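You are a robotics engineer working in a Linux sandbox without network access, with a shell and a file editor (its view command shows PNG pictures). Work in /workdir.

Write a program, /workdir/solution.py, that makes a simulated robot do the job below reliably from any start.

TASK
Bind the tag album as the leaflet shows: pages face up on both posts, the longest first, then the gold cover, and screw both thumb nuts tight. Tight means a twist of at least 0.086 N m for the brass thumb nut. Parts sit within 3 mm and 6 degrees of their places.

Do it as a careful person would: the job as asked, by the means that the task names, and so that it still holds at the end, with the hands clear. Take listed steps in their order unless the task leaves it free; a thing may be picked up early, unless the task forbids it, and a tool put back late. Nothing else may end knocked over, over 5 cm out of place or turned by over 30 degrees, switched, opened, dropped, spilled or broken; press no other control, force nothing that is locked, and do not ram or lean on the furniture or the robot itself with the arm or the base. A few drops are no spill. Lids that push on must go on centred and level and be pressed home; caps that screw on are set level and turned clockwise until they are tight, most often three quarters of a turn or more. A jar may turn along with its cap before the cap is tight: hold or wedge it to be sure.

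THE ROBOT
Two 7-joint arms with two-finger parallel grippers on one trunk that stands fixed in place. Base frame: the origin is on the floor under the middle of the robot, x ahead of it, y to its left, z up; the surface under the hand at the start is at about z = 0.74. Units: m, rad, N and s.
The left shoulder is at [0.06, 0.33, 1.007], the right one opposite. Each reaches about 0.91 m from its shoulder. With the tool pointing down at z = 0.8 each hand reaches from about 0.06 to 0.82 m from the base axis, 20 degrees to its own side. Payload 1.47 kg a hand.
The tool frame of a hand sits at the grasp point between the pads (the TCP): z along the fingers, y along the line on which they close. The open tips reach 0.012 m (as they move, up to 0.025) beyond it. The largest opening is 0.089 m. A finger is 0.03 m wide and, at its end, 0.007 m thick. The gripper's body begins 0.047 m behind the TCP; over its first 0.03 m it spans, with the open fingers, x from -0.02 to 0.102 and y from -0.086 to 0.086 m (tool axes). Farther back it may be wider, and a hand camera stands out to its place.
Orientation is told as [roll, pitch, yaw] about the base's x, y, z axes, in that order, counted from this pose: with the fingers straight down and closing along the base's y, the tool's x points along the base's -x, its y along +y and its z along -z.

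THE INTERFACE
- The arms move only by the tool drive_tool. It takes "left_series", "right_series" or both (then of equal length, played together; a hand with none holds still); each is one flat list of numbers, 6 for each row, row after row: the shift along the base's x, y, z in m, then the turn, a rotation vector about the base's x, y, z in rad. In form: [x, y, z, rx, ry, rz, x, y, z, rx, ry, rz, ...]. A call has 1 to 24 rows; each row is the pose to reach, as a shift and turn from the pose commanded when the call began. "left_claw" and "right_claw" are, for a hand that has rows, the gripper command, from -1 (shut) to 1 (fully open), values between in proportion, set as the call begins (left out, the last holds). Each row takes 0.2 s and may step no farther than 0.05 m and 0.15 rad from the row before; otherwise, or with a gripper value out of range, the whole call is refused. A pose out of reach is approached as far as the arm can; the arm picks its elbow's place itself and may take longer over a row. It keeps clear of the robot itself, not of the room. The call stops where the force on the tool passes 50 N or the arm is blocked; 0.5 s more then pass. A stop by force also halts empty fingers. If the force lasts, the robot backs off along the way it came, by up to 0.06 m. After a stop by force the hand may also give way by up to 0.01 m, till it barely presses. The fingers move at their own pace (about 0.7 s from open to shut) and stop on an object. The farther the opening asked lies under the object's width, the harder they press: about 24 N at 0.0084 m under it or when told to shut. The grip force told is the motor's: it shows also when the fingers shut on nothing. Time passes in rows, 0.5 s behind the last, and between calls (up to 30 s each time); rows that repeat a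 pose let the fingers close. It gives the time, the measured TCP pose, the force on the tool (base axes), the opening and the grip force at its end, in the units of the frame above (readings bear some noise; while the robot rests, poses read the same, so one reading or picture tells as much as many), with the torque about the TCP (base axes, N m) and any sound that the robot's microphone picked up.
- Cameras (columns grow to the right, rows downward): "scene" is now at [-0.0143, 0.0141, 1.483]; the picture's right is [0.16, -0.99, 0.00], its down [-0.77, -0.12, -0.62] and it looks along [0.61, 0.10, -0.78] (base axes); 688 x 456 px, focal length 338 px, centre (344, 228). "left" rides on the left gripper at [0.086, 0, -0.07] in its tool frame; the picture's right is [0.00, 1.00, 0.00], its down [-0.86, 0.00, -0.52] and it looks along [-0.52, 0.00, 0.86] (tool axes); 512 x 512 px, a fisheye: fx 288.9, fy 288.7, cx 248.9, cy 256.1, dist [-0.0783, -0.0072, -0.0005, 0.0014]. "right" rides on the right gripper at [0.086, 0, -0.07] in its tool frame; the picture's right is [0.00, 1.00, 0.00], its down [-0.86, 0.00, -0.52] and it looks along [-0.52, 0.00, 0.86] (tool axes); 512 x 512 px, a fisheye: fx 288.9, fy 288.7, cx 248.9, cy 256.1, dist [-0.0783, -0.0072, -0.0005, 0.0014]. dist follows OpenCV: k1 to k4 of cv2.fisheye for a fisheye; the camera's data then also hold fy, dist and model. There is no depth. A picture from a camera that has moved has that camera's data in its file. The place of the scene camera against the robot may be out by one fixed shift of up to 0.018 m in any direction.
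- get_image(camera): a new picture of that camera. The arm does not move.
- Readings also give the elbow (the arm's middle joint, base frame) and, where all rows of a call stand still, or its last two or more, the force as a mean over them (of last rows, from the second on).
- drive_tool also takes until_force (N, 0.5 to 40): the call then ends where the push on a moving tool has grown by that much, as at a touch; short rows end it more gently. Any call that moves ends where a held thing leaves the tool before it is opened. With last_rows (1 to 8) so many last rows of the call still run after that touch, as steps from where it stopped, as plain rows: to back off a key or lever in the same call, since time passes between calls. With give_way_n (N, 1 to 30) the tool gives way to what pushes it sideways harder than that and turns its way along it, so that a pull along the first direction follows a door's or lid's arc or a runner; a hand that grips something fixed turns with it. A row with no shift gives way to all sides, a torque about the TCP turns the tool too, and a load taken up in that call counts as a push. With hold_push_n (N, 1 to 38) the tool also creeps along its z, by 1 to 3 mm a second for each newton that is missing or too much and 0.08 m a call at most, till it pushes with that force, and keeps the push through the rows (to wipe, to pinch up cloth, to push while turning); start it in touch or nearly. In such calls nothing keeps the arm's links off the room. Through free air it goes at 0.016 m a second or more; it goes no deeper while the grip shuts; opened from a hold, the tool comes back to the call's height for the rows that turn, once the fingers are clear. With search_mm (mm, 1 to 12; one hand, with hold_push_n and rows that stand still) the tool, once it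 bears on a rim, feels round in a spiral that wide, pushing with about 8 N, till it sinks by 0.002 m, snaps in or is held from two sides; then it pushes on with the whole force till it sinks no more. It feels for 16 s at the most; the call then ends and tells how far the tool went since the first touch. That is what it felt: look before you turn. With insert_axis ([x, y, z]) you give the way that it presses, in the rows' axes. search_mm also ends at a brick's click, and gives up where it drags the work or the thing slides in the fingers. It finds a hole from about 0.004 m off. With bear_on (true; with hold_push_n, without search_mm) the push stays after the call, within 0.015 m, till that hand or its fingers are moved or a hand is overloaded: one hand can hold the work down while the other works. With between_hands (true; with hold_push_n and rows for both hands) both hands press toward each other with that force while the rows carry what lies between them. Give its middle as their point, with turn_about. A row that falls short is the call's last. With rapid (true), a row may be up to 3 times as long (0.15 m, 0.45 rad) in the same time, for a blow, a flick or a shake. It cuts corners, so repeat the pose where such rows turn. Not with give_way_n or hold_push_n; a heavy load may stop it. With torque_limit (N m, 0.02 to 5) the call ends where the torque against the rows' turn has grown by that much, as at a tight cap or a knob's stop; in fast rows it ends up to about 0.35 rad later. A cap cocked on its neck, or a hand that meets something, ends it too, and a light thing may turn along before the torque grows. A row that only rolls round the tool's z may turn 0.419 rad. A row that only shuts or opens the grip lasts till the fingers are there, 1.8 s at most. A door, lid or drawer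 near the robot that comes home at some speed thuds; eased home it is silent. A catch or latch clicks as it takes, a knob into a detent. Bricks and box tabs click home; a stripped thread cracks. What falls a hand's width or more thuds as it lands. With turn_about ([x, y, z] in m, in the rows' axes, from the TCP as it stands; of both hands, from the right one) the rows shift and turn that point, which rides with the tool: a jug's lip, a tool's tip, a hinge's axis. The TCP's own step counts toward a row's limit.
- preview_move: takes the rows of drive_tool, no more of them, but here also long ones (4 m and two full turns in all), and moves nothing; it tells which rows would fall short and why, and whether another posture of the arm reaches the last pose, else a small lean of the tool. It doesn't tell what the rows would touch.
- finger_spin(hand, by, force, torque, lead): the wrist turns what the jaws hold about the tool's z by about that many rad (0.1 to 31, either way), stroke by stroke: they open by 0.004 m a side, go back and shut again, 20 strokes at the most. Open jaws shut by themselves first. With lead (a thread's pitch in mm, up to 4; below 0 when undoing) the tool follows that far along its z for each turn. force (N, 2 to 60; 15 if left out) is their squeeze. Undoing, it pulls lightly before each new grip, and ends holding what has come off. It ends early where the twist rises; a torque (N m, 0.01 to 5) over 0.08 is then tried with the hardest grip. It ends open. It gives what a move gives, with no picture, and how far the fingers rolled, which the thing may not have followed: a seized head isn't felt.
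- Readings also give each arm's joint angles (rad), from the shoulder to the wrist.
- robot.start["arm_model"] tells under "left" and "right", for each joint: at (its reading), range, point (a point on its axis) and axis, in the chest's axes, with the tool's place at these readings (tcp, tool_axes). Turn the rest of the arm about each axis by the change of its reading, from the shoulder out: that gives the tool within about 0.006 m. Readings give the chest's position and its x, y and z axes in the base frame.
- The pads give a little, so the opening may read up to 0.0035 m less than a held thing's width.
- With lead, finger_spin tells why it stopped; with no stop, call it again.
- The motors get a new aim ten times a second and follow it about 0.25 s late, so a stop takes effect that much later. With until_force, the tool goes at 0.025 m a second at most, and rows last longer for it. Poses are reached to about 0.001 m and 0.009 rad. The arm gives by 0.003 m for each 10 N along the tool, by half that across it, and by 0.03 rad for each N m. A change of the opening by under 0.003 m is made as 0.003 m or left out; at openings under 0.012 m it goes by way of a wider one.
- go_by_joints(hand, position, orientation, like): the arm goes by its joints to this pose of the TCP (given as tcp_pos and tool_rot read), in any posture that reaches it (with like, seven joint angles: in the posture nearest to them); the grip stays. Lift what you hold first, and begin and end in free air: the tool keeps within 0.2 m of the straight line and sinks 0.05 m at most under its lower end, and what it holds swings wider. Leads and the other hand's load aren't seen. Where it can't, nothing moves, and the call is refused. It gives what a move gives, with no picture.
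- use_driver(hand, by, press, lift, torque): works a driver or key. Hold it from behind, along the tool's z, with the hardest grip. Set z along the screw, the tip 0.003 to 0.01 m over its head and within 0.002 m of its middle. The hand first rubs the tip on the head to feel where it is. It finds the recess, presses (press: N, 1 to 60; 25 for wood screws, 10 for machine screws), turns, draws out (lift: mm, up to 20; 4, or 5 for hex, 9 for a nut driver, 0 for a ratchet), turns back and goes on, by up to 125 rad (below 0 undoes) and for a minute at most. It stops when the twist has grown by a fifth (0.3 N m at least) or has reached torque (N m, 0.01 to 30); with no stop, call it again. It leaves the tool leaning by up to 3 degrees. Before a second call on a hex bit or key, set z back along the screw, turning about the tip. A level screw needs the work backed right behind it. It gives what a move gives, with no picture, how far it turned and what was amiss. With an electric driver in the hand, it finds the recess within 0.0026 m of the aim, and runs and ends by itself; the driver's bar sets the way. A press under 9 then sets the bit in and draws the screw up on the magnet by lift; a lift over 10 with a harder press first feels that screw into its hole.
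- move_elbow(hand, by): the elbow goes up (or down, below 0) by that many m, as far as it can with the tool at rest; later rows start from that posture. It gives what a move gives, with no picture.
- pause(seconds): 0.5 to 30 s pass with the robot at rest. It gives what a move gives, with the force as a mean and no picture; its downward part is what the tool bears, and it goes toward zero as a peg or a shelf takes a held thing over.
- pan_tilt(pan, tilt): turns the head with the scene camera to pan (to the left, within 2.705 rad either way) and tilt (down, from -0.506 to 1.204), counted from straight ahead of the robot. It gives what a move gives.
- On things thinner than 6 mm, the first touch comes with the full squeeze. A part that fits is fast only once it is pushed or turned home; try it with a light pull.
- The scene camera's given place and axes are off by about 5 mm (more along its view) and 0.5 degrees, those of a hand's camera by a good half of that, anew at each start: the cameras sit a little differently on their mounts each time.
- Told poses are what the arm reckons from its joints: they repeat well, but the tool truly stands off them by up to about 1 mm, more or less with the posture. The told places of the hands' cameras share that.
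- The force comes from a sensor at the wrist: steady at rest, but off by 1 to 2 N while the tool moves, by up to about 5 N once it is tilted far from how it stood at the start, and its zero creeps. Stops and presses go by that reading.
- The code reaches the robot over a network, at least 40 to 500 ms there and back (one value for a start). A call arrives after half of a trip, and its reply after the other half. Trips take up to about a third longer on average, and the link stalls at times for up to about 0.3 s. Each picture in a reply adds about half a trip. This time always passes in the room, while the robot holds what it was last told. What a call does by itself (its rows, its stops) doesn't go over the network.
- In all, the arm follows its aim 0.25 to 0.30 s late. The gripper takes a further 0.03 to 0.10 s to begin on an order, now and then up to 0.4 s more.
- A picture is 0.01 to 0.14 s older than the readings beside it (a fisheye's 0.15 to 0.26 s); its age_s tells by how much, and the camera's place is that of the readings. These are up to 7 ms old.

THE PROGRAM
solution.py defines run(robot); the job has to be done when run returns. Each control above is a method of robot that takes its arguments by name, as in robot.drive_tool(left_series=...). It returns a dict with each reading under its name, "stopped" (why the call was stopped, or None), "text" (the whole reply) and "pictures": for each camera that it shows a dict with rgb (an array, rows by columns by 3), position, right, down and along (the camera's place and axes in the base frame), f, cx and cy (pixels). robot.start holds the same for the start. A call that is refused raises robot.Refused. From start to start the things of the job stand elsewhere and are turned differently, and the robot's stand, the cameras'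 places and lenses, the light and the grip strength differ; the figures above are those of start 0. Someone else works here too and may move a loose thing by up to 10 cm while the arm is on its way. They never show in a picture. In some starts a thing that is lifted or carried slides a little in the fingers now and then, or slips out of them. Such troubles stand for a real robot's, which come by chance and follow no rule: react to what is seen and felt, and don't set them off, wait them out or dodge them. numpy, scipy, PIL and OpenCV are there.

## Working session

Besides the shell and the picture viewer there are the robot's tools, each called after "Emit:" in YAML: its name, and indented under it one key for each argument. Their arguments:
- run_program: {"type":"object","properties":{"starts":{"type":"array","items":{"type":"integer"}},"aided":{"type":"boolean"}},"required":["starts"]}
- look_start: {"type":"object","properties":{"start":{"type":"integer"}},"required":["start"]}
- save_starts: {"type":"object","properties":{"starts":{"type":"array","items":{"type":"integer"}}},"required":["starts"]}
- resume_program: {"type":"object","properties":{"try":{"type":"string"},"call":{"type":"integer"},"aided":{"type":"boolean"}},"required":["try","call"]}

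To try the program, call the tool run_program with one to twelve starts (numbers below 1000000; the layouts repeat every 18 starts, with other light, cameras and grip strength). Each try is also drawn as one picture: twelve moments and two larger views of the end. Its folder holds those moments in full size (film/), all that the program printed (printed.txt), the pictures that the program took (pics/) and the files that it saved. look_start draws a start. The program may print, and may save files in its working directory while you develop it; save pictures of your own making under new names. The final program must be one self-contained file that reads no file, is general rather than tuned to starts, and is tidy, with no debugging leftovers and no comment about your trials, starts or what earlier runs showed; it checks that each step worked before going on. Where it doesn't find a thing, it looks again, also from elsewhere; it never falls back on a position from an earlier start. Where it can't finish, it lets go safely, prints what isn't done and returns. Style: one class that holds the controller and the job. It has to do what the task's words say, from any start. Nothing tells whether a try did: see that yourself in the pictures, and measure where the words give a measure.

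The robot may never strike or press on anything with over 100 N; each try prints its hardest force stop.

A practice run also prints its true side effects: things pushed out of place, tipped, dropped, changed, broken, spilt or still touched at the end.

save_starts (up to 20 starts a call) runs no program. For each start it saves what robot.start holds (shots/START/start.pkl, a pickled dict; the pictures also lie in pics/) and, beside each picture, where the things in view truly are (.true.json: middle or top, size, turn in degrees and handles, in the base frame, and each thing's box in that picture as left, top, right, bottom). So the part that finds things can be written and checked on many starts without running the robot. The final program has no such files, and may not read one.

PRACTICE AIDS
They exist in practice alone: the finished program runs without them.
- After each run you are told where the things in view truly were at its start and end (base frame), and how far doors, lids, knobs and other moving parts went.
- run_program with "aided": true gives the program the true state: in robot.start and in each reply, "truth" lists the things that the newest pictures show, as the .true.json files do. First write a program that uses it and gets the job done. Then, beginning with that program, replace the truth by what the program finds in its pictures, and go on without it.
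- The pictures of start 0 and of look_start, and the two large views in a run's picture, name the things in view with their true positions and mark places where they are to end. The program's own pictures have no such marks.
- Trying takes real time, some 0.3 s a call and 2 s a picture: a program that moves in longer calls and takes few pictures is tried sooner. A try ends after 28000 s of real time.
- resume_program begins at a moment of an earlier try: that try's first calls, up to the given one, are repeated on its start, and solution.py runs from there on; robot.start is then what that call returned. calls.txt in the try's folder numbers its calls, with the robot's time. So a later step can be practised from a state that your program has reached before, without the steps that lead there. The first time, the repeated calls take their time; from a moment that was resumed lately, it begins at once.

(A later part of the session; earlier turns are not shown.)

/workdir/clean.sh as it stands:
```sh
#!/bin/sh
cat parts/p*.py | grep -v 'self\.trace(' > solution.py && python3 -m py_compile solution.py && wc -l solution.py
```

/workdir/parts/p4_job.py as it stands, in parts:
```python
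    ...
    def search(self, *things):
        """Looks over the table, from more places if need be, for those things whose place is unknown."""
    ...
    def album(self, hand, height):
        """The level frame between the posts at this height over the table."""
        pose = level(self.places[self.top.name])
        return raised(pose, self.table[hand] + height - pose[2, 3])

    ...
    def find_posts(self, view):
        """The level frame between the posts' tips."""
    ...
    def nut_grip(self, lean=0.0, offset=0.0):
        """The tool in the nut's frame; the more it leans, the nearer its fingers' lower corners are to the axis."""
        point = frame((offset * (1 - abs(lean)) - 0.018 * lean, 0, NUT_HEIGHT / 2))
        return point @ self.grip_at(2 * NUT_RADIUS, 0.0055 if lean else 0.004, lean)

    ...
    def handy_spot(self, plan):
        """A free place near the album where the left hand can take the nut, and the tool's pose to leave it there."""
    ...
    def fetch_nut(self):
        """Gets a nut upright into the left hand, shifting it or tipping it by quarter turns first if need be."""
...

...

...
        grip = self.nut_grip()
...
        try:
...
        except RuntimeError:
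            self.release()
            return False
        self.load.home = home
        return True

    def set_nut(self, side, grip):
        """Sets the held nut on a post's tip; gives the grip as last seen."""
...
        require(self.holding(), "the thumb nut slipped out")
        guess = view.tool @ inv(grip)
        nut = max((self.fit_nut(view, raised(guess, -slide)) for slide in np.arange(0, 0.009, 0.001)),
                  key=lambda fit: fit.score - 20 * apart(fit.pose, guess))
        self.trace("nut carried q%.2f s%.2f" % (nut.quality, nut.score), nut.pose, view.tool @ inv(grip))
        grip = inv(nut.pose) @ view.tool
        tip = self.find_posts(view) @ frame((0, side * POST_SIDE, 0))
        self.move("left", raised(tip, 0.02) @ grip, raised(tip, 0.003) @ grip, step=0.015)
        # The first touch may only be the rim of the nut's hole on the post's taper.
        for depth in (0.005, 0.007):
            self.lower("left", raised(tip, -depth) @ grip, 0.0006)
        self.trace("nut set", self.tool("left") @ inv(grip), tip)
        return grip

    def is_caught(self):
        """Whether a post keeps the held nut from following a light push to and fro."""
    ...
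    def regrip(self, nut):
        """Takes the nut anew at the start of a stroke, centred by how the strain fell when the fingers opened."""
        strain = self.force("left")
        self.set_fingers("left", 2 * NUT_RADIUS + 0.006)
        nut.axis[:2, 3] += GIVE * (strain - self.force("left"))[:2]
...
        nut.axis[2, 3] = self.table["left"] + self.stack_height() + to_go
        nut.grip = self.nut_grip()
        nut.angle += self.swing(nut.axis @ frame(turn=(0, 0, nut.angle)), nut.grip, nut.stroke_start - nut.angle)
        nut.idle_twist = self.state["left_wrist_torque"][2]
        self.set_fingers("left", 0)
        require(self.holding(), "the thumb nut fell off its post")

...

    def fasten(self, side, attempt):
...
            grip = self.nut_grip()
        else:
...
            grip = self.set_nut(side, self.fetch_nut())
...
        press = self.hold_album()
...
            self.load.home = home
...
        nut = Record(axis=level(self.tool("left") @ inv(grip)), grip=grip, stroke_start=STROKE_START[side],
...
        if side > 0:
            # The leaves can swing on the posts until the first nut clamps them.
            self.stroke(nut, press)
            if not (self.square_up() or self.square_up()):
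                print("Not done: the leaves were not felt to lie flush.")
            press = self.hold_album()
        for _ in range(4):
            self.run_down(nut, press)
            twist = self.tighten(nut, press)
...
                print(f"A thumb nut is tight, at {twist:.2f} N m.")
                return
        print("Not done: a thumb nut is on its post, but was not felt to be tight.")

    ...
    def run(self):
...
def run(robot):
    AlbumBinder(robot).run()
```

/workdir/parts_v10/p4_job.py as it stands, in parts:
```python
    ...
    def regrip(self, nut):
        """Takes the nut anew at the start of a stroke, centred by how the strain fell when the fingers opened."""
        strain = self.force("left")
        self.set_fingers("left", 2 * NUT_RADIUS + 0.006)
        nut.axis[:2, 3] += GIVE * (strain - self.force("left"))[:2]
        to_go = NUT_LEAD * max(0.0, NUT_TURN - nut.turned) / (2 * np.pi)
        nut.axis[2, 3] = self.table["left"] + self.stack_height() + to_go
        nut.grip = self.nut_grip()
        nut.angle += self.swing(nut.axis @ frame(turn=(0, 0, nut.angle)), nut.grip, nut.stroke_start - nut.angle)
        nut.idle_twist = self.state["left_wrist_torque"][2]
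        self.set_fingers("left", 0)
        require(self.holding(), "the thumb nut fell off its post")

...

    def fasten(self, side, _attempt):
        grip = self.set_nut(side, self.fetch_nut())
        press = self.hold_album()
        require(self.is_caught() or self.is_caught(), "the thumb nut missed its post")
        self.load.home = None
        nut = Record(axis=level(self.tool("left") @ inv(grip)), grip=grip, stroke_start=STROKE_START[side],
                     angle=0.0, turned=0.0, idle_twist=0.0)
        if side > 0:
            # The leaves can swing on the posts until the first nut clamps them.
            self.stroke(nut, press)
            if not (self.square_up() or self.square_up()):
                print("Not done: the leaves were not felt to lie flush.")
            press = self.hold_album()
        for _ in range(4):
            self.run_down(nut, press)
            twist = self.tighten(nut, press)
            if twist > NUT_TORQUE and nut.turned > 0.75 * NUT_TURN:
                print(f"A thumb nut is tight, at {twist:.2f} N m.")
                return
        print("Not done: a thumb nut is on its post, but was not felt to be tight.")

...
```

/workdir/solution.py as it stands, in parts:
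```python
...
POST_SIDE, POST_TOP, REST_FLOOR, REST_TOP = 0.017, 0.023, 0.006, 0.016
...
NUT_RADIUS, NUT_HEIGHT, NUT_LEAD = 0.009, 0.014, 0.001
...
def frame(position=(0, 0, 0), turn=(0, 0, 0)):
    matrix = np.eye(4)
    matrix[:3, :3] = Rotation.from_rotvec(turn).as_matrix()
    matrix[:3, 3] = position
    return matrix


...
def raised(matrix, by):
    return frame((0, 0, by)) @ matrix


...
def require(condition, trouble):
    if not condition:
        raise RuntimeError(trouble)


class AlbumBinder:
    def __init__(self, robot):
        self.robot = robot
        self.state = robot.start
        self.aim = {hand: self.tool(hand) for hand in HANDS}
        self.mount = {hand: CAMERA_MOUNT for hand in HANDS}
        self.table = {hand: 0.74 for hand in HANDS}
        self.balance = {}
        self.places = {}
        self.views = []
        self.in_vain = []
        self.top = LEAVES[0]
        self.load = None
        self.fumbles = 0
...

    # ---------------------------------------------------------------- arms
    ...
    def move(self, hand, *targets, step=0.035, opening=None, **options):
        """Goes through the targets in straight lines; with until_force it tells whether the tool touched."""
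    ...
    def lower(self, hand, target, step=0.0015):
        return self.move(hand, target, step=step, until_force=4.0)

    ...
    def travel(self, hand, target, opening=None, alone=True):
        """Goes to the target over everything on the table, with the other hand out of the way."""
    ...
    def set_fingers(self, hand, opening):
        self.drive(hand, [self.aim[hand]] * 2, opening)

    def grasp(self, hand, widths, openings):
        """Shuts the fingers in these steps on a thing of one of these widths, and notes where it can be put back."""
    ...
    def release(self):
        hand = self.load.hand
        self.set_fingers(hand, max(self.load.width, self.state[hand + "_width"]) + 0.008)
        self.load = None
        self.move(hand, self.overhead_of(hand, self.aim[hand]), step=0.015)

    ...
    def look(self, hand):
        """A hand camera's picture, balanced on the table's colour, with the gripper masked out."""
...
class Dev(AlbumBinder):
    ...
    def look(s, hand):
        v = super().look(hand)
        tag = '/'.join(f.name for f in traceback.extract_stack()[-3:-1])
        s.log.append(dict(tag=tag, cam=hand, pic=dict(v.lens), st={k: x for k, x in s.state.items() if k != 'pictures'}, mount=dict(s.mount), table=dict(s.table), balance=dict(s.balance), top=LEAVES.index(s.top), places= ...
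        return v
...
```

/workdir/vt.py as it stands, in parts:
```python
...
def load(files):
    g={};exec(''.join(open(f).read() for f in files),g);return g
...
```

View /workdir/my/o.png

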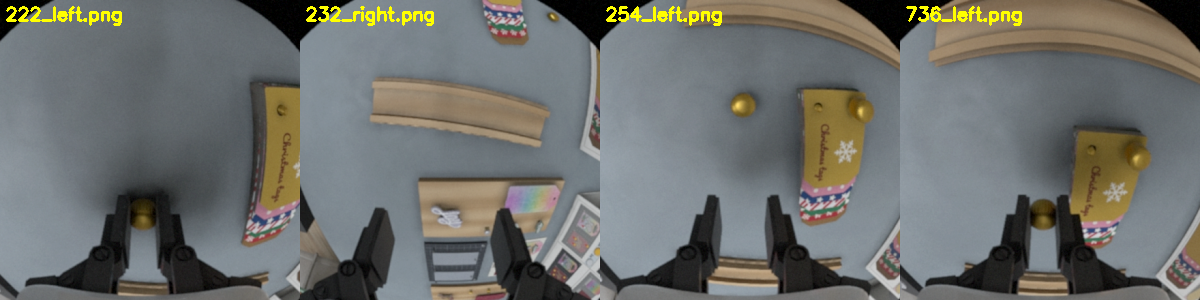

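```bash
cd /workdir && if ! grep -q retake_nut parts/p4_job.py; then rm -rf parts_v10 && cp -r parts parts_v10 && python3 - <<'E'
p='parts/p4_job.py';s=open(p).read()
def sub(old,new):
    global s
    assert s.count(old)==1,old;s=s.replace(old,new)
sub('''    def set_nut(self, side, grip):
        """Sets the held nut on a post's tip; gives the grip as last seen."""
        self.travel("left", self.album("left", POST_TOP + 0.02) @ frame((0.035, -0.05, 0)) @ grip)
        view = self.look("left")
''','''    def look_at_posts(self, grip, opening=None):
        self.travel("left", self.album("left", POST_TOP + 0.02) @ frame((0.035, -0.05, 0)) @ grip, opening)
        return self.look("left")

    def retake_nut(self, side):
        """Feels for a nut that was left on this post and takes hold of it; tells whether there is one."""
        self.search(self.top)
        grip = self.nut_grip()
        tip = self.find_posts(self.look_at_posts(grip, 2 * NUT_RADIUS + 0.008)) @ frame((0, side * POST_SIDE, 0))
        _, home = self.handy_spot(Record(hand="left", grip=grip, use="shift"))
        self.move("left", raised(tip, 0.02) @ grip, step=0.015)
        self.lower("left", raised(tip, -0.002) @ grip, 0.003)
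        try:
            self.grasp("left", (2 * NUT_RADIUS, NUT_HEIGHT), [0])
        except RuntimeError:
            self.release()
            return False
        self.load.home = home
        return True

    def set_nut(self, side, grip):
        """Sets the held nut on a post's tip; gives the grip as last seen."""
        view = self.look_at_posts(grip)
''')
sub('''    def fasten(self, side, _attempt):
        grip = self.set_nut(side, self.fetch_nut())
''','''    def fasten(self, side, attempt):
        if attempt and self.retake_nut(side):
            grip = self.nut_grip()
        else:
            self.turned = 0.0
            grip = self.set_nut(side, self.fetch_nut())
        # A nut that may be on its thread must not be lifted: the album would come with it.
        home, self.load.home = self.load.home, None
''')
sub('''        require(self.is_caught() or self.is_caught(), "the thumb nut missed its post")
        self.load.home = None
''','''        if not (self.is_caught() or self.is_caught()):
            self.load.home = home
            raise RuntimeError("the thumb nut missed its post")
''')
sub("angle=0.0, turned=0.0, idle_twist=0.0)","angle=0.0, idle_twist=0.0)")
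s=s.replace("nut.turned","self.turned")
open(p,'w').write(s)
import glob
for p in glob.glob('parts/p[12]*.py'):
    s=open(p).read()
    if '        self.load = None\n        self.fumbles = 0\n' in s:
        sub('        self.load = None\n        self.fumbles = 0\n','        self.load = None\n        self.fumbles = 0\n        self.turned = 0.0\n');open(p,'w').write(s)
E
fi; ./clean.sh && diff final_v3.py solution.py | grep -c '^[<>]'; grep -n "turned" solution.py | cut -c1-120; sed -n '/def fasten/,/# ----.* the job/p' solution.py
cat > e20.py <<'E'
def body(s):
    set_nut,stroke,fetch=s.set_nut,s.stroke,s.fetch_nut;done=set()
    def once(tag):
        if tag in done: return False
        done.add(tag);return True
    def sn(side,grip):
        g=set_nut(side,grip)
        if once(side):
            s.set_fingers('left',.026);raise RuntimeError('INJECTED: let go on post %d'%side)
        return g
    def st(nut,press):
        r=stroke(nut,press)
        if s.turned>24 and once('mid'): raise RuntimeError('INJECTED: broke off at %.1f rad'%s.turned)
        return r
    def f():
        if 'mid' in done and once('bare'): raise RuntimeError('INJECTED: retry with a bare post')
        return fetch()
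    s.set_nut,s.stroke,s.fetch_nut=sn,st,f
    s.run()
E
python3 fresh.py e20.py
```

```text
1065 solution.py
49
114:        self.turned = 0.0
965:        to_go = NUT_LEAD * max(0.0, NUT_TURN - self.turned) / (2 * np.pi)
978:        nut.angle, self.turned = nut.angle + turn, self.turned - turn
987:            if self.turned > (0.75 if resists else 1.15) * NUT_TURN:
1004:            self.turned = 0.0
1023:            if twist > NUT_TORQUE and self.turned > 0.75 * NUT_TURN:
    def fasten(self, side, attempt):
        if attempt and self.retake_nut(side):
            grip = self.nut_grip()
        else:
            self.turned = 0.0
            grip = self.set_nut(side, self.fetch_nut())
        # A nut that may be on its thread must not be lifted: the album would come with it.
        home, self.load.home = self.load.home, None
        press = self.hold_album()
        if not (self.is_caught() or self.is_caught()):
            self.load.home = home
            raise RuntimeError("the thumb nut missed its post")
        nut = Record(axis=level(self.tool("left") @ inv(grip)), grip=grip, stroke_start=STROKE_START[side],
                     angle=0.0, idle_twist=0.0)
        if side > 0:
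            # The leaves can swing on the posts until the first nut clamps them.
            self.stroke(nut, press)
            if not (self.square_up() or self.square_up()):
                print("Not done: the leaves were not felt to lie flush.")
            press = self.hold_album()
        for _ in range(4):
            self.run_down(nut, press)
            twist = self.tighten(nut, press)
            if twist > NUT_TORQUE and self.turned > 0.75 * NUT_TURN:
                print(f"A thumb nut is tight, at {twist:.2f} N m.")
                return
        print("Not done: a thumb nut is on its post, but was not felt to be tight.")

    # ---------------------------------------------------------------- the job
```

Emit:
run_program:
  starts: [188,186]
  aided: true

```text
start 188: the program ran to its end; ended at 1153 s after 686 calls; force stops 0; side effects: none; picture: runs/057_start188/film.png
truly, at the start (base frame, m): album back middle [0.626, 0.01, 0.751], turned -77.0 degrees; red album page middle [0.491, -0.153, 0.757], turned -98.0 degrees; green album page middle [0.717, 0.163, 0.757], turned -93.0 degrees; white album page middle [0.545, 0.171, 0.757], turned -93.0 degrees; blue album page middle [0.661, -0.178, 0.757], turned -98.0 degrees; pink album page middle [0.631, 0.167, 0.757], turned -93.0 degrees; gold album cover middle [0.576, -0.165, 0.757], turned -98.0 degrees; brass thumb nut middle [0.521, -0.011, 0.747], turned -14.0 degrees; brass thumb nut middle [0.715, 0.014, 0.747], turned -33.0 degrees; page rest middle [0.631, 0.167, 0.748], turned -93.0 degrees; page rest middle [0.576, -0.165, 0.748], turned -98.0 degrees; white joy topper middle [0.555, -0.34, 0.765], turned -90.0 degrees; silver jewel middle [0.63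, -0.38, 0.765], turned -90.0 degrees; rainbow trimmings board middle [0.64, -0.34, 0.751], turned -90.0 degrees; thick rainbow tag middle [0.705, -0.307, 0.763], turned -90.0 degrees; berry sprig middle [0.685, -0.379, 0.765], turned -90.0 degrees
truly, at the end (base frame, m): album back middle [0.62, 0.011, 0.751], turned -81.0 degrees; red album page middle [0.619, 0.017, 0.744], turned -81.0 degrees; green album page middle [0.618, 0.023, 0.746], turned -81.0 degrees; white album page middle [0.617, 0.028, 0.749], turned -81.0 degrees; blue album page middle [0.616, 0.033, 0.751], turned -81.0 degrees; pink album page middle [0.614, 0.039, 0.753], turned -82.0 degrees; gold album cover middle [0.614, 0.044, 0.756], turned -81.0 degrees; brass thumb nut middle [0.627, 0.076, 0.764], turned -170.0 degrees; brass thumb nut middle [0.593, 0.071, 0.764], turned -127.0 degrees; white joy topper middle [0.555, -0.34, 0.765], turned -90.0 degrees; silver jewel middle [0.63, -0.38, 0.765], turned -90.0 degrees; rainbow trimmings board middle [0.64, -0.34, 0.751], turned -90.0 degrees; berry sprig middle [0.685, -0.379, 0.765], turned -90.0 degrees; page rest middle [0.629, 0.167, 0.748], turned -93.0 degrees; thick rainbow tag middle [0.705, -0.307, 0.763], turned -90.0 degrees; page rest middle [0.576, -0.165, 0.748], turned -98.0 degrees
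Setback: the grasp missed.
Setback: INJECTED: let go on post 1.
Setback: INJECTED: broke off at 25.9 rad.
A thumb nut is tight, at 0.17 N m.
Setback: INJECTED: retry with a bare post.
Setback: INJECTED: let go on post -1.
Setback: the grasp missed.
Setback: the grasp missed.
A thumb nut is tight, at 0.16 N m.

start 186: the program ran to its end; ended at 924 s after 541 calls; force stops 0; side effects: none; picture: runs/057_start186/film.png
truly, at the start (base frame, m): album back middle [0.621, -0.135, 0.751], turned -93.0 degrees; red album page middle [0.558, -0.318, 0.757], turned -93.0 degrees; green album page middle [0.716, 0.001, 0.757], turned -97.0 degrees; white album page middle [0.545, 0.021, 0.757], turned -97.0 degrees; blue album page middle [0.73, -0.328, 0.757], turned -93.0 degrees; pink album page middle [0.631, 0.011, 0.757], turned -97.0 degrees; gold album cover middle [0.644, -0.323, 0.757], turned -93.0 degrees; brass thumb nut middle [0.709, -0.131, 0.747], turned -128.0 degrees; brass thumb nut middle [0.51, -0.206, 0.747], turned -148.0 degrees; page rest middle [0.631, 0.011, 0.748], turned -97.0 degrees; white joy topper middle [0.555, -0.49, 0.765], turned -90.0 degrees; page rest middle [0.644, -0.323, 0.748], turned -93.0 degrees; rainbow trimmings board middle [0.64, -0.49, 0.751], turned -90.0 degrees; silver jewel middle [0.63, -0.53, 0.765], turned -90.0 degrees; album leaflet middle [0.899, -0.146, 0.873], turned -86.0 degrees; thick rainbow tag middle [0.705, -0.457, 0.763], turned -90.0 degrees
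truly, at the end (base frame, m): album back middle [0.621, -0.134, 0.751], turned -97.0 degrees; red album page middle [0.622, -0.128, 0.744], turned -97.0 degrees; green album page middle [0.622, -0.123, 0.746], turned -97.0 degrees; white album page middle [0.623, -0.117, 0.749], turned -97.0 degrees; blue album page middle [0.624, -0.112, 0.751], turned -96.0 degrees; pink album page middle [0.625, -0.106, 0.753], turned -96.0 degrees; gold album cover middle [0.624, -0.101, 0.756], turned -97.0 degrees; brass thumb nut middle [0.645, -0.073, 0.764], turned 66.0 degrees; brass thumb nut middle [0.611, -0.069, 0.764], turned 26.0 degrees; white joy topper middle [0.555, -0.49, 0.765], turned -90.0 degrees; silver jewel middle [0.63, -0.53, 0.765], turned -90.0 degrees; rainbow trimmings board middle [0.64, -0.49, 0.751], turned -90.0 degrees; page rest middle [0.644, -0.323, 0.748], turned -93.0 degrees; berry sprig middle [0.685, -0.529, 0.765], turned -90.0 degrees; thick rainbow tag middle [0.705, -0.457, 0.763], turned -90.0 degrees; fir sprig middle [0.74, -0.528, 0.765], turned -90.0 degrees
Setback: INJECTED: let go on post 1.
Setback: INJECTED: broke off at 25.8 rad.
A thumb nut is tight, at 0.15 N m.
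Setback: INJECTED: retry with a bare post.
Setback: INJECTED: let go on post -1.
A thumb nut is tight, at 0.15 N m.
```

```bash
cd /workdir && cat clean.sh && ./clean.sh && cp solution.py final_v4.py && wc -l solution.py && grep -c "trace\|pickle\|open(\|truth" solution.py; awk 'length>120' solution.py | wc -l
```

```text
#!/bin/sh
cat parts/p*.py | grep -v 'self\.trace(' > solution.py && python3 -m py_compile solution.py && wc -l solution.py
1065 solution.py
1065 solution.py
0
0
```

```bash
cd /workdir && sed -n 1,370p solution.py
```

```text
"""Binds the tag album: six leaves onto the two posts, then both thumb nuts."""
from contextlib import suppress
from functools import partial
from itertools import product
from types import SimpleNamespace as Record

import cv2
import numpy as np
from numpy.linalg import inv, norm
from scipy import ndimage
from scipy.optimize import least_squares
from scipy.spatial.transform import Rotation

HANDS = ("left", "right")
OTHER = {"left": "right", "right": "left"}
SIDE = {"left": 1.0, "right": -1.0}
SHOULDER = {hand: np.array([0.06, 0.33 * SIDE[hand], 1.007]) for hand in HANDS}
WRIST_BACK, WRIST_OFFSET, ARM_STRETCH, SPIN_LIMIT, FAR = 0.247, 0.076, 0.638, 2.85, 0.68
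FINGER_HALF_WIDTH, GIVE = 0.015, 0.0003
# Fingers that shut in one go ride up over a thing that they barely overlap.
CLOSING_STEPS = np.array([0.0048, 0.0015, -0.0018, -0.005])
DOWN = np.diag([-1.0, 1.0, -1.0, 1.0])
CAMERA_MOUNT = np.array([[0, -0.856, -0.517, 0.086], [1, 0, 0, 0], [0, -0.517, 0.856, -0.07], [0, 0, 0, 1]])
YAWS = np.array(sorted(np.arange(-15, 16) * 0.2, key=lambda turn: abs(turn - 0.05))) - np.pi / 2
TRAVEL_HEIGHT, PARKING_HEIGHT, SURVEY_HEIGHT = 0.065, 0.17, 0.2
SURVEYS = [[("right", 0.55, -0.2), ("left", 0.55, 0.02), ("left", 0.55, 0.2)],
           [("left", 0.38, 0.25), ("left", 0.66, 0.25), ("left", 0.66, 0.08), ("left", 0.38, 0.05),
            ("right", 0.38, -0.15), ("right", 0.66, -0.12), ("right", 0.66, -0.36), ("right", 0.4, -0.36)]]
ATTEMPTS = 12

# The leaves in binding order. Tint is the mean (log red/green, log blue/green) against the table.
# A leaf's frame lies on its face midway between the holes, with x toward its pointed end.
LEAVES = [
    Record(name="album back", length=0.152, tint=(0.35, -0.47), spread=0.13),
    Record(name="red page", length=0.141, tint=(0.70, 0.00), spread=0.17),
    Record(name="green page", length=0.130, tint=(-0.37, -0.26), spread=0.20),
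    Record(name="white page", length=0.119, tint=(0.30, -0.02), spread=0.12),
    Record(name="blue page", length=0.108, tint=(-0.18, 0.31), spread=0.18),
    Record(name="pink page", length=0.097, tint=(0.45, 0.10), spread=0.10),
    Record(name="gold cover", length=0.086, tint=(0.29, -0.76), spread=0.18),
]
WIDTH, THICK, CHAMFER, MARGIN = 0.056, 0.00245, 0.011, 0.013
POST_SIDE, POST_TOP, REST_FLOOR, REST_TOP = 0.017, 0.023, 0.006, 0.016

# A nut's frame lies in the middle of its underside.
NUT_RADIUS, NUT_HEIGHT, NUT_LEAD = 0.009, 0.014, 0.001
NUT_PROFILE = ((0.0083, 0.0), (0.0083, 0.012))
STANDING = np.eye(4)
LYING = np.array([[0, 0, 1, -0.006], [0, 1, 0, 0], [-1, 0, 0, NUT_RADIUS], [0, 0, 0, 1]])
NUT_TORQUE, NUT_TURN = 0.105, 34.0
# Tipping a nut over: at this spin of the wrist, the left tool can lean far with the elbow high.
TIP_LEAN, TIP_SPIN, OFF_CENTRE = 1.1, 1.4, 0.0065
# The hand's angles against the album. The second nut's short strokes keep the fingers off the first.
STROKE_START, STROKE_END = {1: 0.0, -1: -1.0}, -2.15
# The right hand steadies the album leaning away from the left one.
HOLD_LEAN, PINCH_AT = 0.6, 0.103
NUT = Record(name="thumb nut")


def frame(position=(0, 0, 0), turn=(0, 0, 0)):
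    matrix = np.eye(4)
    matrix[:3, :3] = Rotation.from_rotvec(turn).as_matrix()
    matrix[:3, 3] = position
    return matrix


def carry(matrix, points):
    return np.asarray(points) @ matrix[:3, :3].T + matrix[:3, 3]


def turn_of(matrix):
    return Rotation.from_matrix(matrix[:3, :3]).as_rotvec()


def yaw_of(matrix):
    return np.arctan2(matrix[1, 0] - matrix[0, 1], matrix[0, 0] + matrix[1, 1])


def wrap(angle):
    return (angle + np.pi) % (2 * np.pi) - np.pi


def raised(matrix, by):
    return frame((0, 0, by)) @ matrix


def level(matrix, yaw=None):
    return frame(matrix[:3, 3], (0, 0, yaw_of(matrix) if yaw is None else yaw))


def apart(first, second):
    return norm(first[:2, 3] - second[:2, 3])


def require(condition, trouble):
    if not condition:
        raise RuntimeError(trouble)


class AlbumBinder:
    def __init__(self, robot):
        self.robot = robot
        self.state = robot.start
        self.aim = {hand: self.tool(hand) for hand in HANDS}
        self.mount = {hand: CAMERA_MOUNT for hand in HANDS}
        self.table = {hand: 0.74 for hand in HANDS}
        self.balance = {}
        self.places = {}
        self.views = []
        self.in_vain = []
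        self.top = LEAVES[0]
        self.load = None
        self.fumbles = 0
        self.turned = 0.0

    # ---------------------------------------------------------------- arms

    def tool(self, hand):
        turn = Rotation.from_euler("xyz", self.state[hand + "_tool_rot"]).as_rotvec()
        return frame(self.state[hand + "_tcp_pos"], turn) @ DOWN

    def force(self, hand):
        return np.array(self.state[hand + "_contact_force"])

    @staticmethod
    def tip_depth(opening):
        """How far the finger tips stand beyond the TCP at this opening."""
        return np.interp(opening, (0, 0.018, 0.036, 0.056, 0.071, 0.089),
                         (0.0243, 0.0247, 0.024, 0.0215, 0.0182, 0.012))

    def grip_at(self, opening, depth, lean=0.0):
        """The tool aimed at the origin and leaning toward x, its lowest corner this deep under the origin."""
        beyond = (depth - FINGER_HALF_WIDTH * abs(np.sin(lean))) / np.cos(lean)
        return frame(turn=(0, lean, 0)) @ DOWN @ frame((0, 0, beyond - self.tip_depth(opening)))

    def on_corner(self, opening, lean):
        """The tool leaning toward x with the lower corners of its fingers on the y axis."""
        return frame(turn=(0, lean, 0)) @ DOWN @ frame((FINGER_HALF_WIDTH, 0, -self.tip_depth(opening)))

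    @staticmethod
    def neutral_yaw(hand, pose):
        """The tool's yaw at this place when the wrist is in the middle of its range."""
        x, y = pose[:2, 3] - SHOULDER[hand][:2]
        return np.arctan2(y, x) - np.pi

    def spin(self, hand, pose):
        return wrap(yaw_of(pose @ DOWN) - self.neutral_yaw(hand, pose))

    def reaches(self, hand, pose):
        wrist = carry(pose, (0, 0, -WRIST_BACK)) - SHOULDER[hand]
        along = wrist @ pose[:3, 2]
        stretch = np.hypot(along, norm(wrist - along * pose[:3, 2]) - WRIST_OFFSET)
        return 0.17 < stretch < ARM_STRETCH and abs(self.spin(hand, pose)) < SPIN_LIMIT

    @staticmethod
    def nearest_first(pose):
        return sorted(HANDS, key=lambda hand: norm(pose[:3, 3] - SHOULDER[hand]))

    def drive(self, hand, poses, opening=None, **options):
        """Runs the tool through these poses and tracks the pose commanded; gives why it stopped, if it did."""
        aim = self.aim[hand]

        def row(pose):
            return np.r_[pose[:3, 3] - aim[:3, 3], turn_of(pose @ inv(aim))]

        options[hand + "_series"] = np.ravel([row(pose) for pose in poses]).tolist()
        if opening is not None:
            options[hand + "_claw"] = float(np.clip(opening / 0.0444 - 1, -1, 1))
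        self.state = self.robot.drive_tool(**options)
        stopped, way = self.state["stopped"], row(poses[-1])
        if stopped:
            weighted = way * np.repeat((1, 0.001), 3)
            way *= row(self.tool(hand)) @ weighted / max(way @ weighted, 1e-12)
            self.aim[OTHER[hand]] = self.tool(OTHER[hand])
        self.aim[hand] = frame(aim[:3, 3] + way[:3], way[3:]) @ frame(turn=turn_of(aim))
        if stopped:
            self.correct_aim(hand)
        return stopped

    def correct_aim(self, hand):
        """Draws the pose held to be commanded toward the measured one, all the way if they are far apart."""
        gap = inv(self.aim[hand]) @ self.tool(hand)
        share = 0.25 if norm(gap[:3, 3]) < 0.0025 and norm(turn_of(gap)) < 0.03 else 1.0
        self.aim[hand] = self.aim[hand] @ frame(share * gap[:3, 3], share * turn_of(gap))

    def path(self, hand, first, last, step):
        """Poses along the straight line, turning the way that keeps the wrist in its range."""
        start, end = (self.neutral_yaw(hand, pose) + self.spin(hand, pose) for pose in (first, last))
        swing, shift = np.array([0, 0, end - start]), last[:3, 3] - first[:3, 3]
        tip = turn_of(last @ inv(frame(turn=swing) @ first))
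        count = int(max(norm(shift) / step, (norm(swing) + norm(tip)) / 0.14)) + 1
        for share in np.arange(1, count + 1) / count:
            pose = frame(turn=share * tip) @ frame(turn=share * swing) @ first
            yield frame(first[:3, 3] + share * shift, turn_of(pose))

    def move(self, hand, *targets, step=0.035, opening=None, **options):
        """Goes through the targets in straight lines; with until_force it tells whether the tool touched."""
        stops = [self.aim[hand], *targets]
        poses = [pose for pair in zip(stops, targets) for pose in self.path(hand, *pair, step)]
        for first in range(0, len(poses), 22):
            stopped = self.drive(hand, poses[first:first + 22], opening, **options)
            require(not stopped or "until_force" in options, f"the {hand} arm was stopped: {stopped}")
            if stopped:
                return True
        self.correct_aim(hand)
        return False

    def lower(self, hand, target, step=0.0015):
        return self.move(hand, target, step=step, until_force=4.0)

    def overhead_of(self, hand, pose, height=TRAVEL_HEIGHT):
        return raised(pose, max(0.0, self.table[hand] + height - pose[2, 3]))

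    def way_out(self, hand, pose):
        """Up from this pose and then, if it lies far out by the leaflets, back to where the hand can turn freely."""
        over, outward = self.overhead_of(hand, pose), (pose[:3, 3] - SHOULDER[hand]) * (1, 1, 0)
        back = (FAR - norm(outward)) * (outward / norm(outward) + pose[:3, 2] * (1, 1, 0))
        return [over, frame(back) @ over] if norm(outward) > FAR else [over]

    def travel(self, hand, target, opening=None, alone=True):
        """Goes to the target over everything on the table, with the other hand out of the way."""
        if alone:
            self.park(OTHER[hand])
        leaving, coming = self.way_out(hand, self.aim[hand]), self.way_out(hand, target)[::-1]
        if apart(self.aim[hand], target) < 0.03 and norm(turn_of(inv(self.aim[hand]) @ target)) < 0.2:
            leaving, coming = leaving[:1], coming[-1:]
        self.move(hand, *leaving, *coming, target, opening=opening)

    def parking(self, hand):
        return frame((0.4, 0.42 * SIDE[hand] - 0.03, self.table[hand] + PARKING_HEIGHT), (0, 0, -np.pi / 2)) @ DOWN

    def park(self, hand):
        if apart(self.aim[hand], self.parking(hand)) > 0.01:
            self.travel(hand, self.parking(hand), alone=False)

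    def take_posture(self, hand):
        """Parks the arm with its elbow up and its wrist free to turn."""
        self.move(hand, self.overhead_of(hand, self.aim[hand], PARKING_HEIGHT))
        self.state = self.robot.go_by_joints(
            hand=hand, position=self.parking(hand)[:3, 3].tolist(), orientation=[0, 0, -np.pi / 2],
            like=[0, 0, 0, 2.3, 0, 0.8, SIDE[hand] * np.pi / 2])
        self.aim[hand] = self.tool(hand)

    def unwind(self):
        """Gives an arm its usual posture back if it has wound itself out of it."""
        for hand in HANDS:
            joints = self.state[hand + "_joint angles"]
            if np.abs(joints[0:5:2]).max() > 1.8 or joints[5] < 0:
                with suppress(self.robot.Refused):
                    self.take_posture(hand)

    def set_fingers(self, hand, opening):
        self.drive(hand, [self.aim[hand]] * 2, opening)

    def grasp(self, hand, widths, openings):
        """Shuts the fingers in these steps on a thing of one of these widths, and notes where it can be put back."""
        self.load = Record(hand=hand, width=widths[0], home=self.aim[hand], tries=0)
        for opening in openings:
            self.set_fingers(hand, opening)
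            self.load.width = min(widths, key=lambda width: abs(width - self.state[hand + "_width"]))
            if opening < self.load.width and self.holding():
                return
        raise RuntimeError("the grasp missed")

    def holding(self):
        width, squeeze = (self.state[self.load.hand + name] for name in ("_width", "_grasp_force"))
        return abs(width - self.load.width) < 0.0028 and squeeze > 8

    def release(self):
        hand = self.load.hand
        self.set_fingers(hand, max(self.load.width, self.state[hand + "_width"]) + 0.008)
        self.load = None
        self.move(hand, self.overhead_of(hand, self.aim[hand]), step=0.015)

    def put_down(self):
        """Sets whatever is in the hand down at its home, if it has one that can be reached, and lets go."""
        self.load.tries += 1
        if self.holding() and self.load.home is not None and self.load.tries <= 3:
            self.travel(self.load.hand, raised(self.load.home, 0.018))
            self.lower(self.load.hand, self.load.home)
        self.release()

    # ---------------------------------------------------------------- cameras

    def look(self, hand):
        """A hand camera's picture, balanced on the table's colour, with the gripper masked out."""
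        self.state = self.robot.pause(seconds=0.5)
        lens = self.robot.get_image(camera=hand)["pictures"][hand]
        rgb = lens["rgb"].astype(np.float32)
        rows, columns = np.indices(rgb.shape[:2])
        clear = (np.hypot(columns - lens["cx"], rows - lens["cy"]) < 272) & (rows < 410)
        view = Record(hand=hand, lens=lens, rgb=rgb, tool=self.tool(hand), clear=clear.astype(np.float32))
        opening = self.state[hand + "_width"]
        for side in (-1, 1):
            for thickness, reach in ((0.009, self.tip_depth(opening) + 0.001), (0.016, 0.003), (0.05, -0.018)):
                box = [(x, side * (opening / 2 + y), z) for x in (-0.017, 0.017)
                       for y in (-0.0005, thickness) for z in (-0.045, reach)]
                self.hide(view, carry(view.tool, box))
        if hand not in self.balance:
            ground = self.overhead(view, self.table[hand])
            tints = self.tone(ground.rgb[ground.clear & (ground.rgb.min(axis=2) > 50)])[:, :2]
            cast = np.array([-0.06, 0.01])
            for window in (0.2, 0.1, 0.05):
                cast = np.median(tints[norm(tints - cast, axis=1) < window], axis=0)
            self.balance[hand] = np.exp([-cast[0], 0, -cast[1]]).astype(np.float32)
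        view.rgb = cv2.GaussianBlur(rgb, (0, 0), 0.6) * self.balance[hand]
        return view

    def eye(self, view):
        return view.tool @ self.mount[view.hand]

    def project(self, view, points):
        x, y, z = np.moveaxis(carry(inv(self.eye(view)), points), -1, 0)
        lens, radius = view.lens, np.hypot(x, y) + 1e-12
        angle = np.arctan2(radius, z)
        scale = angle * np.polyval([*lens["dist"][::-1], 1], np.minimum(angle, 1.4) ** 2) / radius
        return np.stack([lens["cx"] + lens["f"] * scale * x, lens["cy"] + lens["fy"] * scale * y], axis=-1)

    def hide(self, view, corners):
        """Masks out the convex body with these corners."""
        points = np.linspace(corners[:, None], corners[None, :], 5).reshape(-1, 3)
        hull = cv2.convexHull(np.round(self.project(view, points)).astype(np.int32))
        cv2.fillConvexPoly(view.clear, hull, 0)

    def sample(self, view, points):
        """The colours at these points of the room, and which of them are in clear view."""
        shape = points.shape[:-1]
        pixels = self.project(view, points).astype(np.float32).reshape(shape[0], -1, 2)
        rgb = cv2.remap(view.rgb, pixels, None, cv2.INTER_LINEAR)
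        clear = cv2.remap(view.clear, pixels, None, cv2.INTER_LINEAR)
        return rgb.reshape(*shape, 3), clear.reshape(shape) > 0.99

    @staticmethod
    def tone(rgb):
        """Tint and (down-weighted) brightness, both logarithmic."""
        red, green, blue = np.moveaxis(np.log(rgb + 8), -1, 0)
        return np.stack([red - green, blue - green, (red + green + blue) / 6], axis=-1)

    @staticmethod
    def contrast(difference):
        """The strength of a colour step, with little weight on light and shade."""
        return np.sqrt(norm(difference - 0.85 * difference.mean(axis=-1, keepdims=True), axis=-1))

    def overhead(self, view, height, cell=0.003):
        """The picture redrawn as a map of the level plane at this height."""
        eye = self.eye(view)
        above = eye[2, 3] - height
        count = int((1.3 * above + 0.03) / cell)
        steps = np.arange(-2 * count, 2 * count) * cell / 2
        x, y = np.meshgrid(*(eye[:2, 3] + 0.9 * above * eye[:2, 2])[:, None] + steps)
        points = np.dstack([x, y, np.full_like(x, height)])
        rgb, clear = self.sample(view, points)
        points, rgb, clear = (cv2.resize(layer, None, fx=0.5, fy=0.5, interpolation=cv2.INTER_AREA)
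                              for layer in (points, rgb, clear.astype(np.float32)))
        return Record(points=points, rgb=rgb, clear=clear > 0.99, cell=cell)

    # ---------------------------------------------------------------- outlines

    @staticmethod
    def corners(leaf):
        end, half = leaf.length - MARGIN, WIDTH / 2
        return np.array([(-MARGIN, -half, 0), (end - CHAMFER, -half, 0), (end, CHAMFER - half, 0),
                         (end, half - CHAMFER, 0), (end - CHAMFER, half, 0), (-MARGIN, half, 0)])

    @staticmethod
    def inset(leaf, points):
        """How far these points of the leaf's frame lie inside its outline."""
        side = WIDTH / 2 - np.abs(points[..., 1])
        end = leaf.length - MARGIN - points[..., 0]
        return np.minimum.reduce([side, end, points[..., 0] + MARGIN, (side + end - CHAMFER) / np.sqrt(2)])
```

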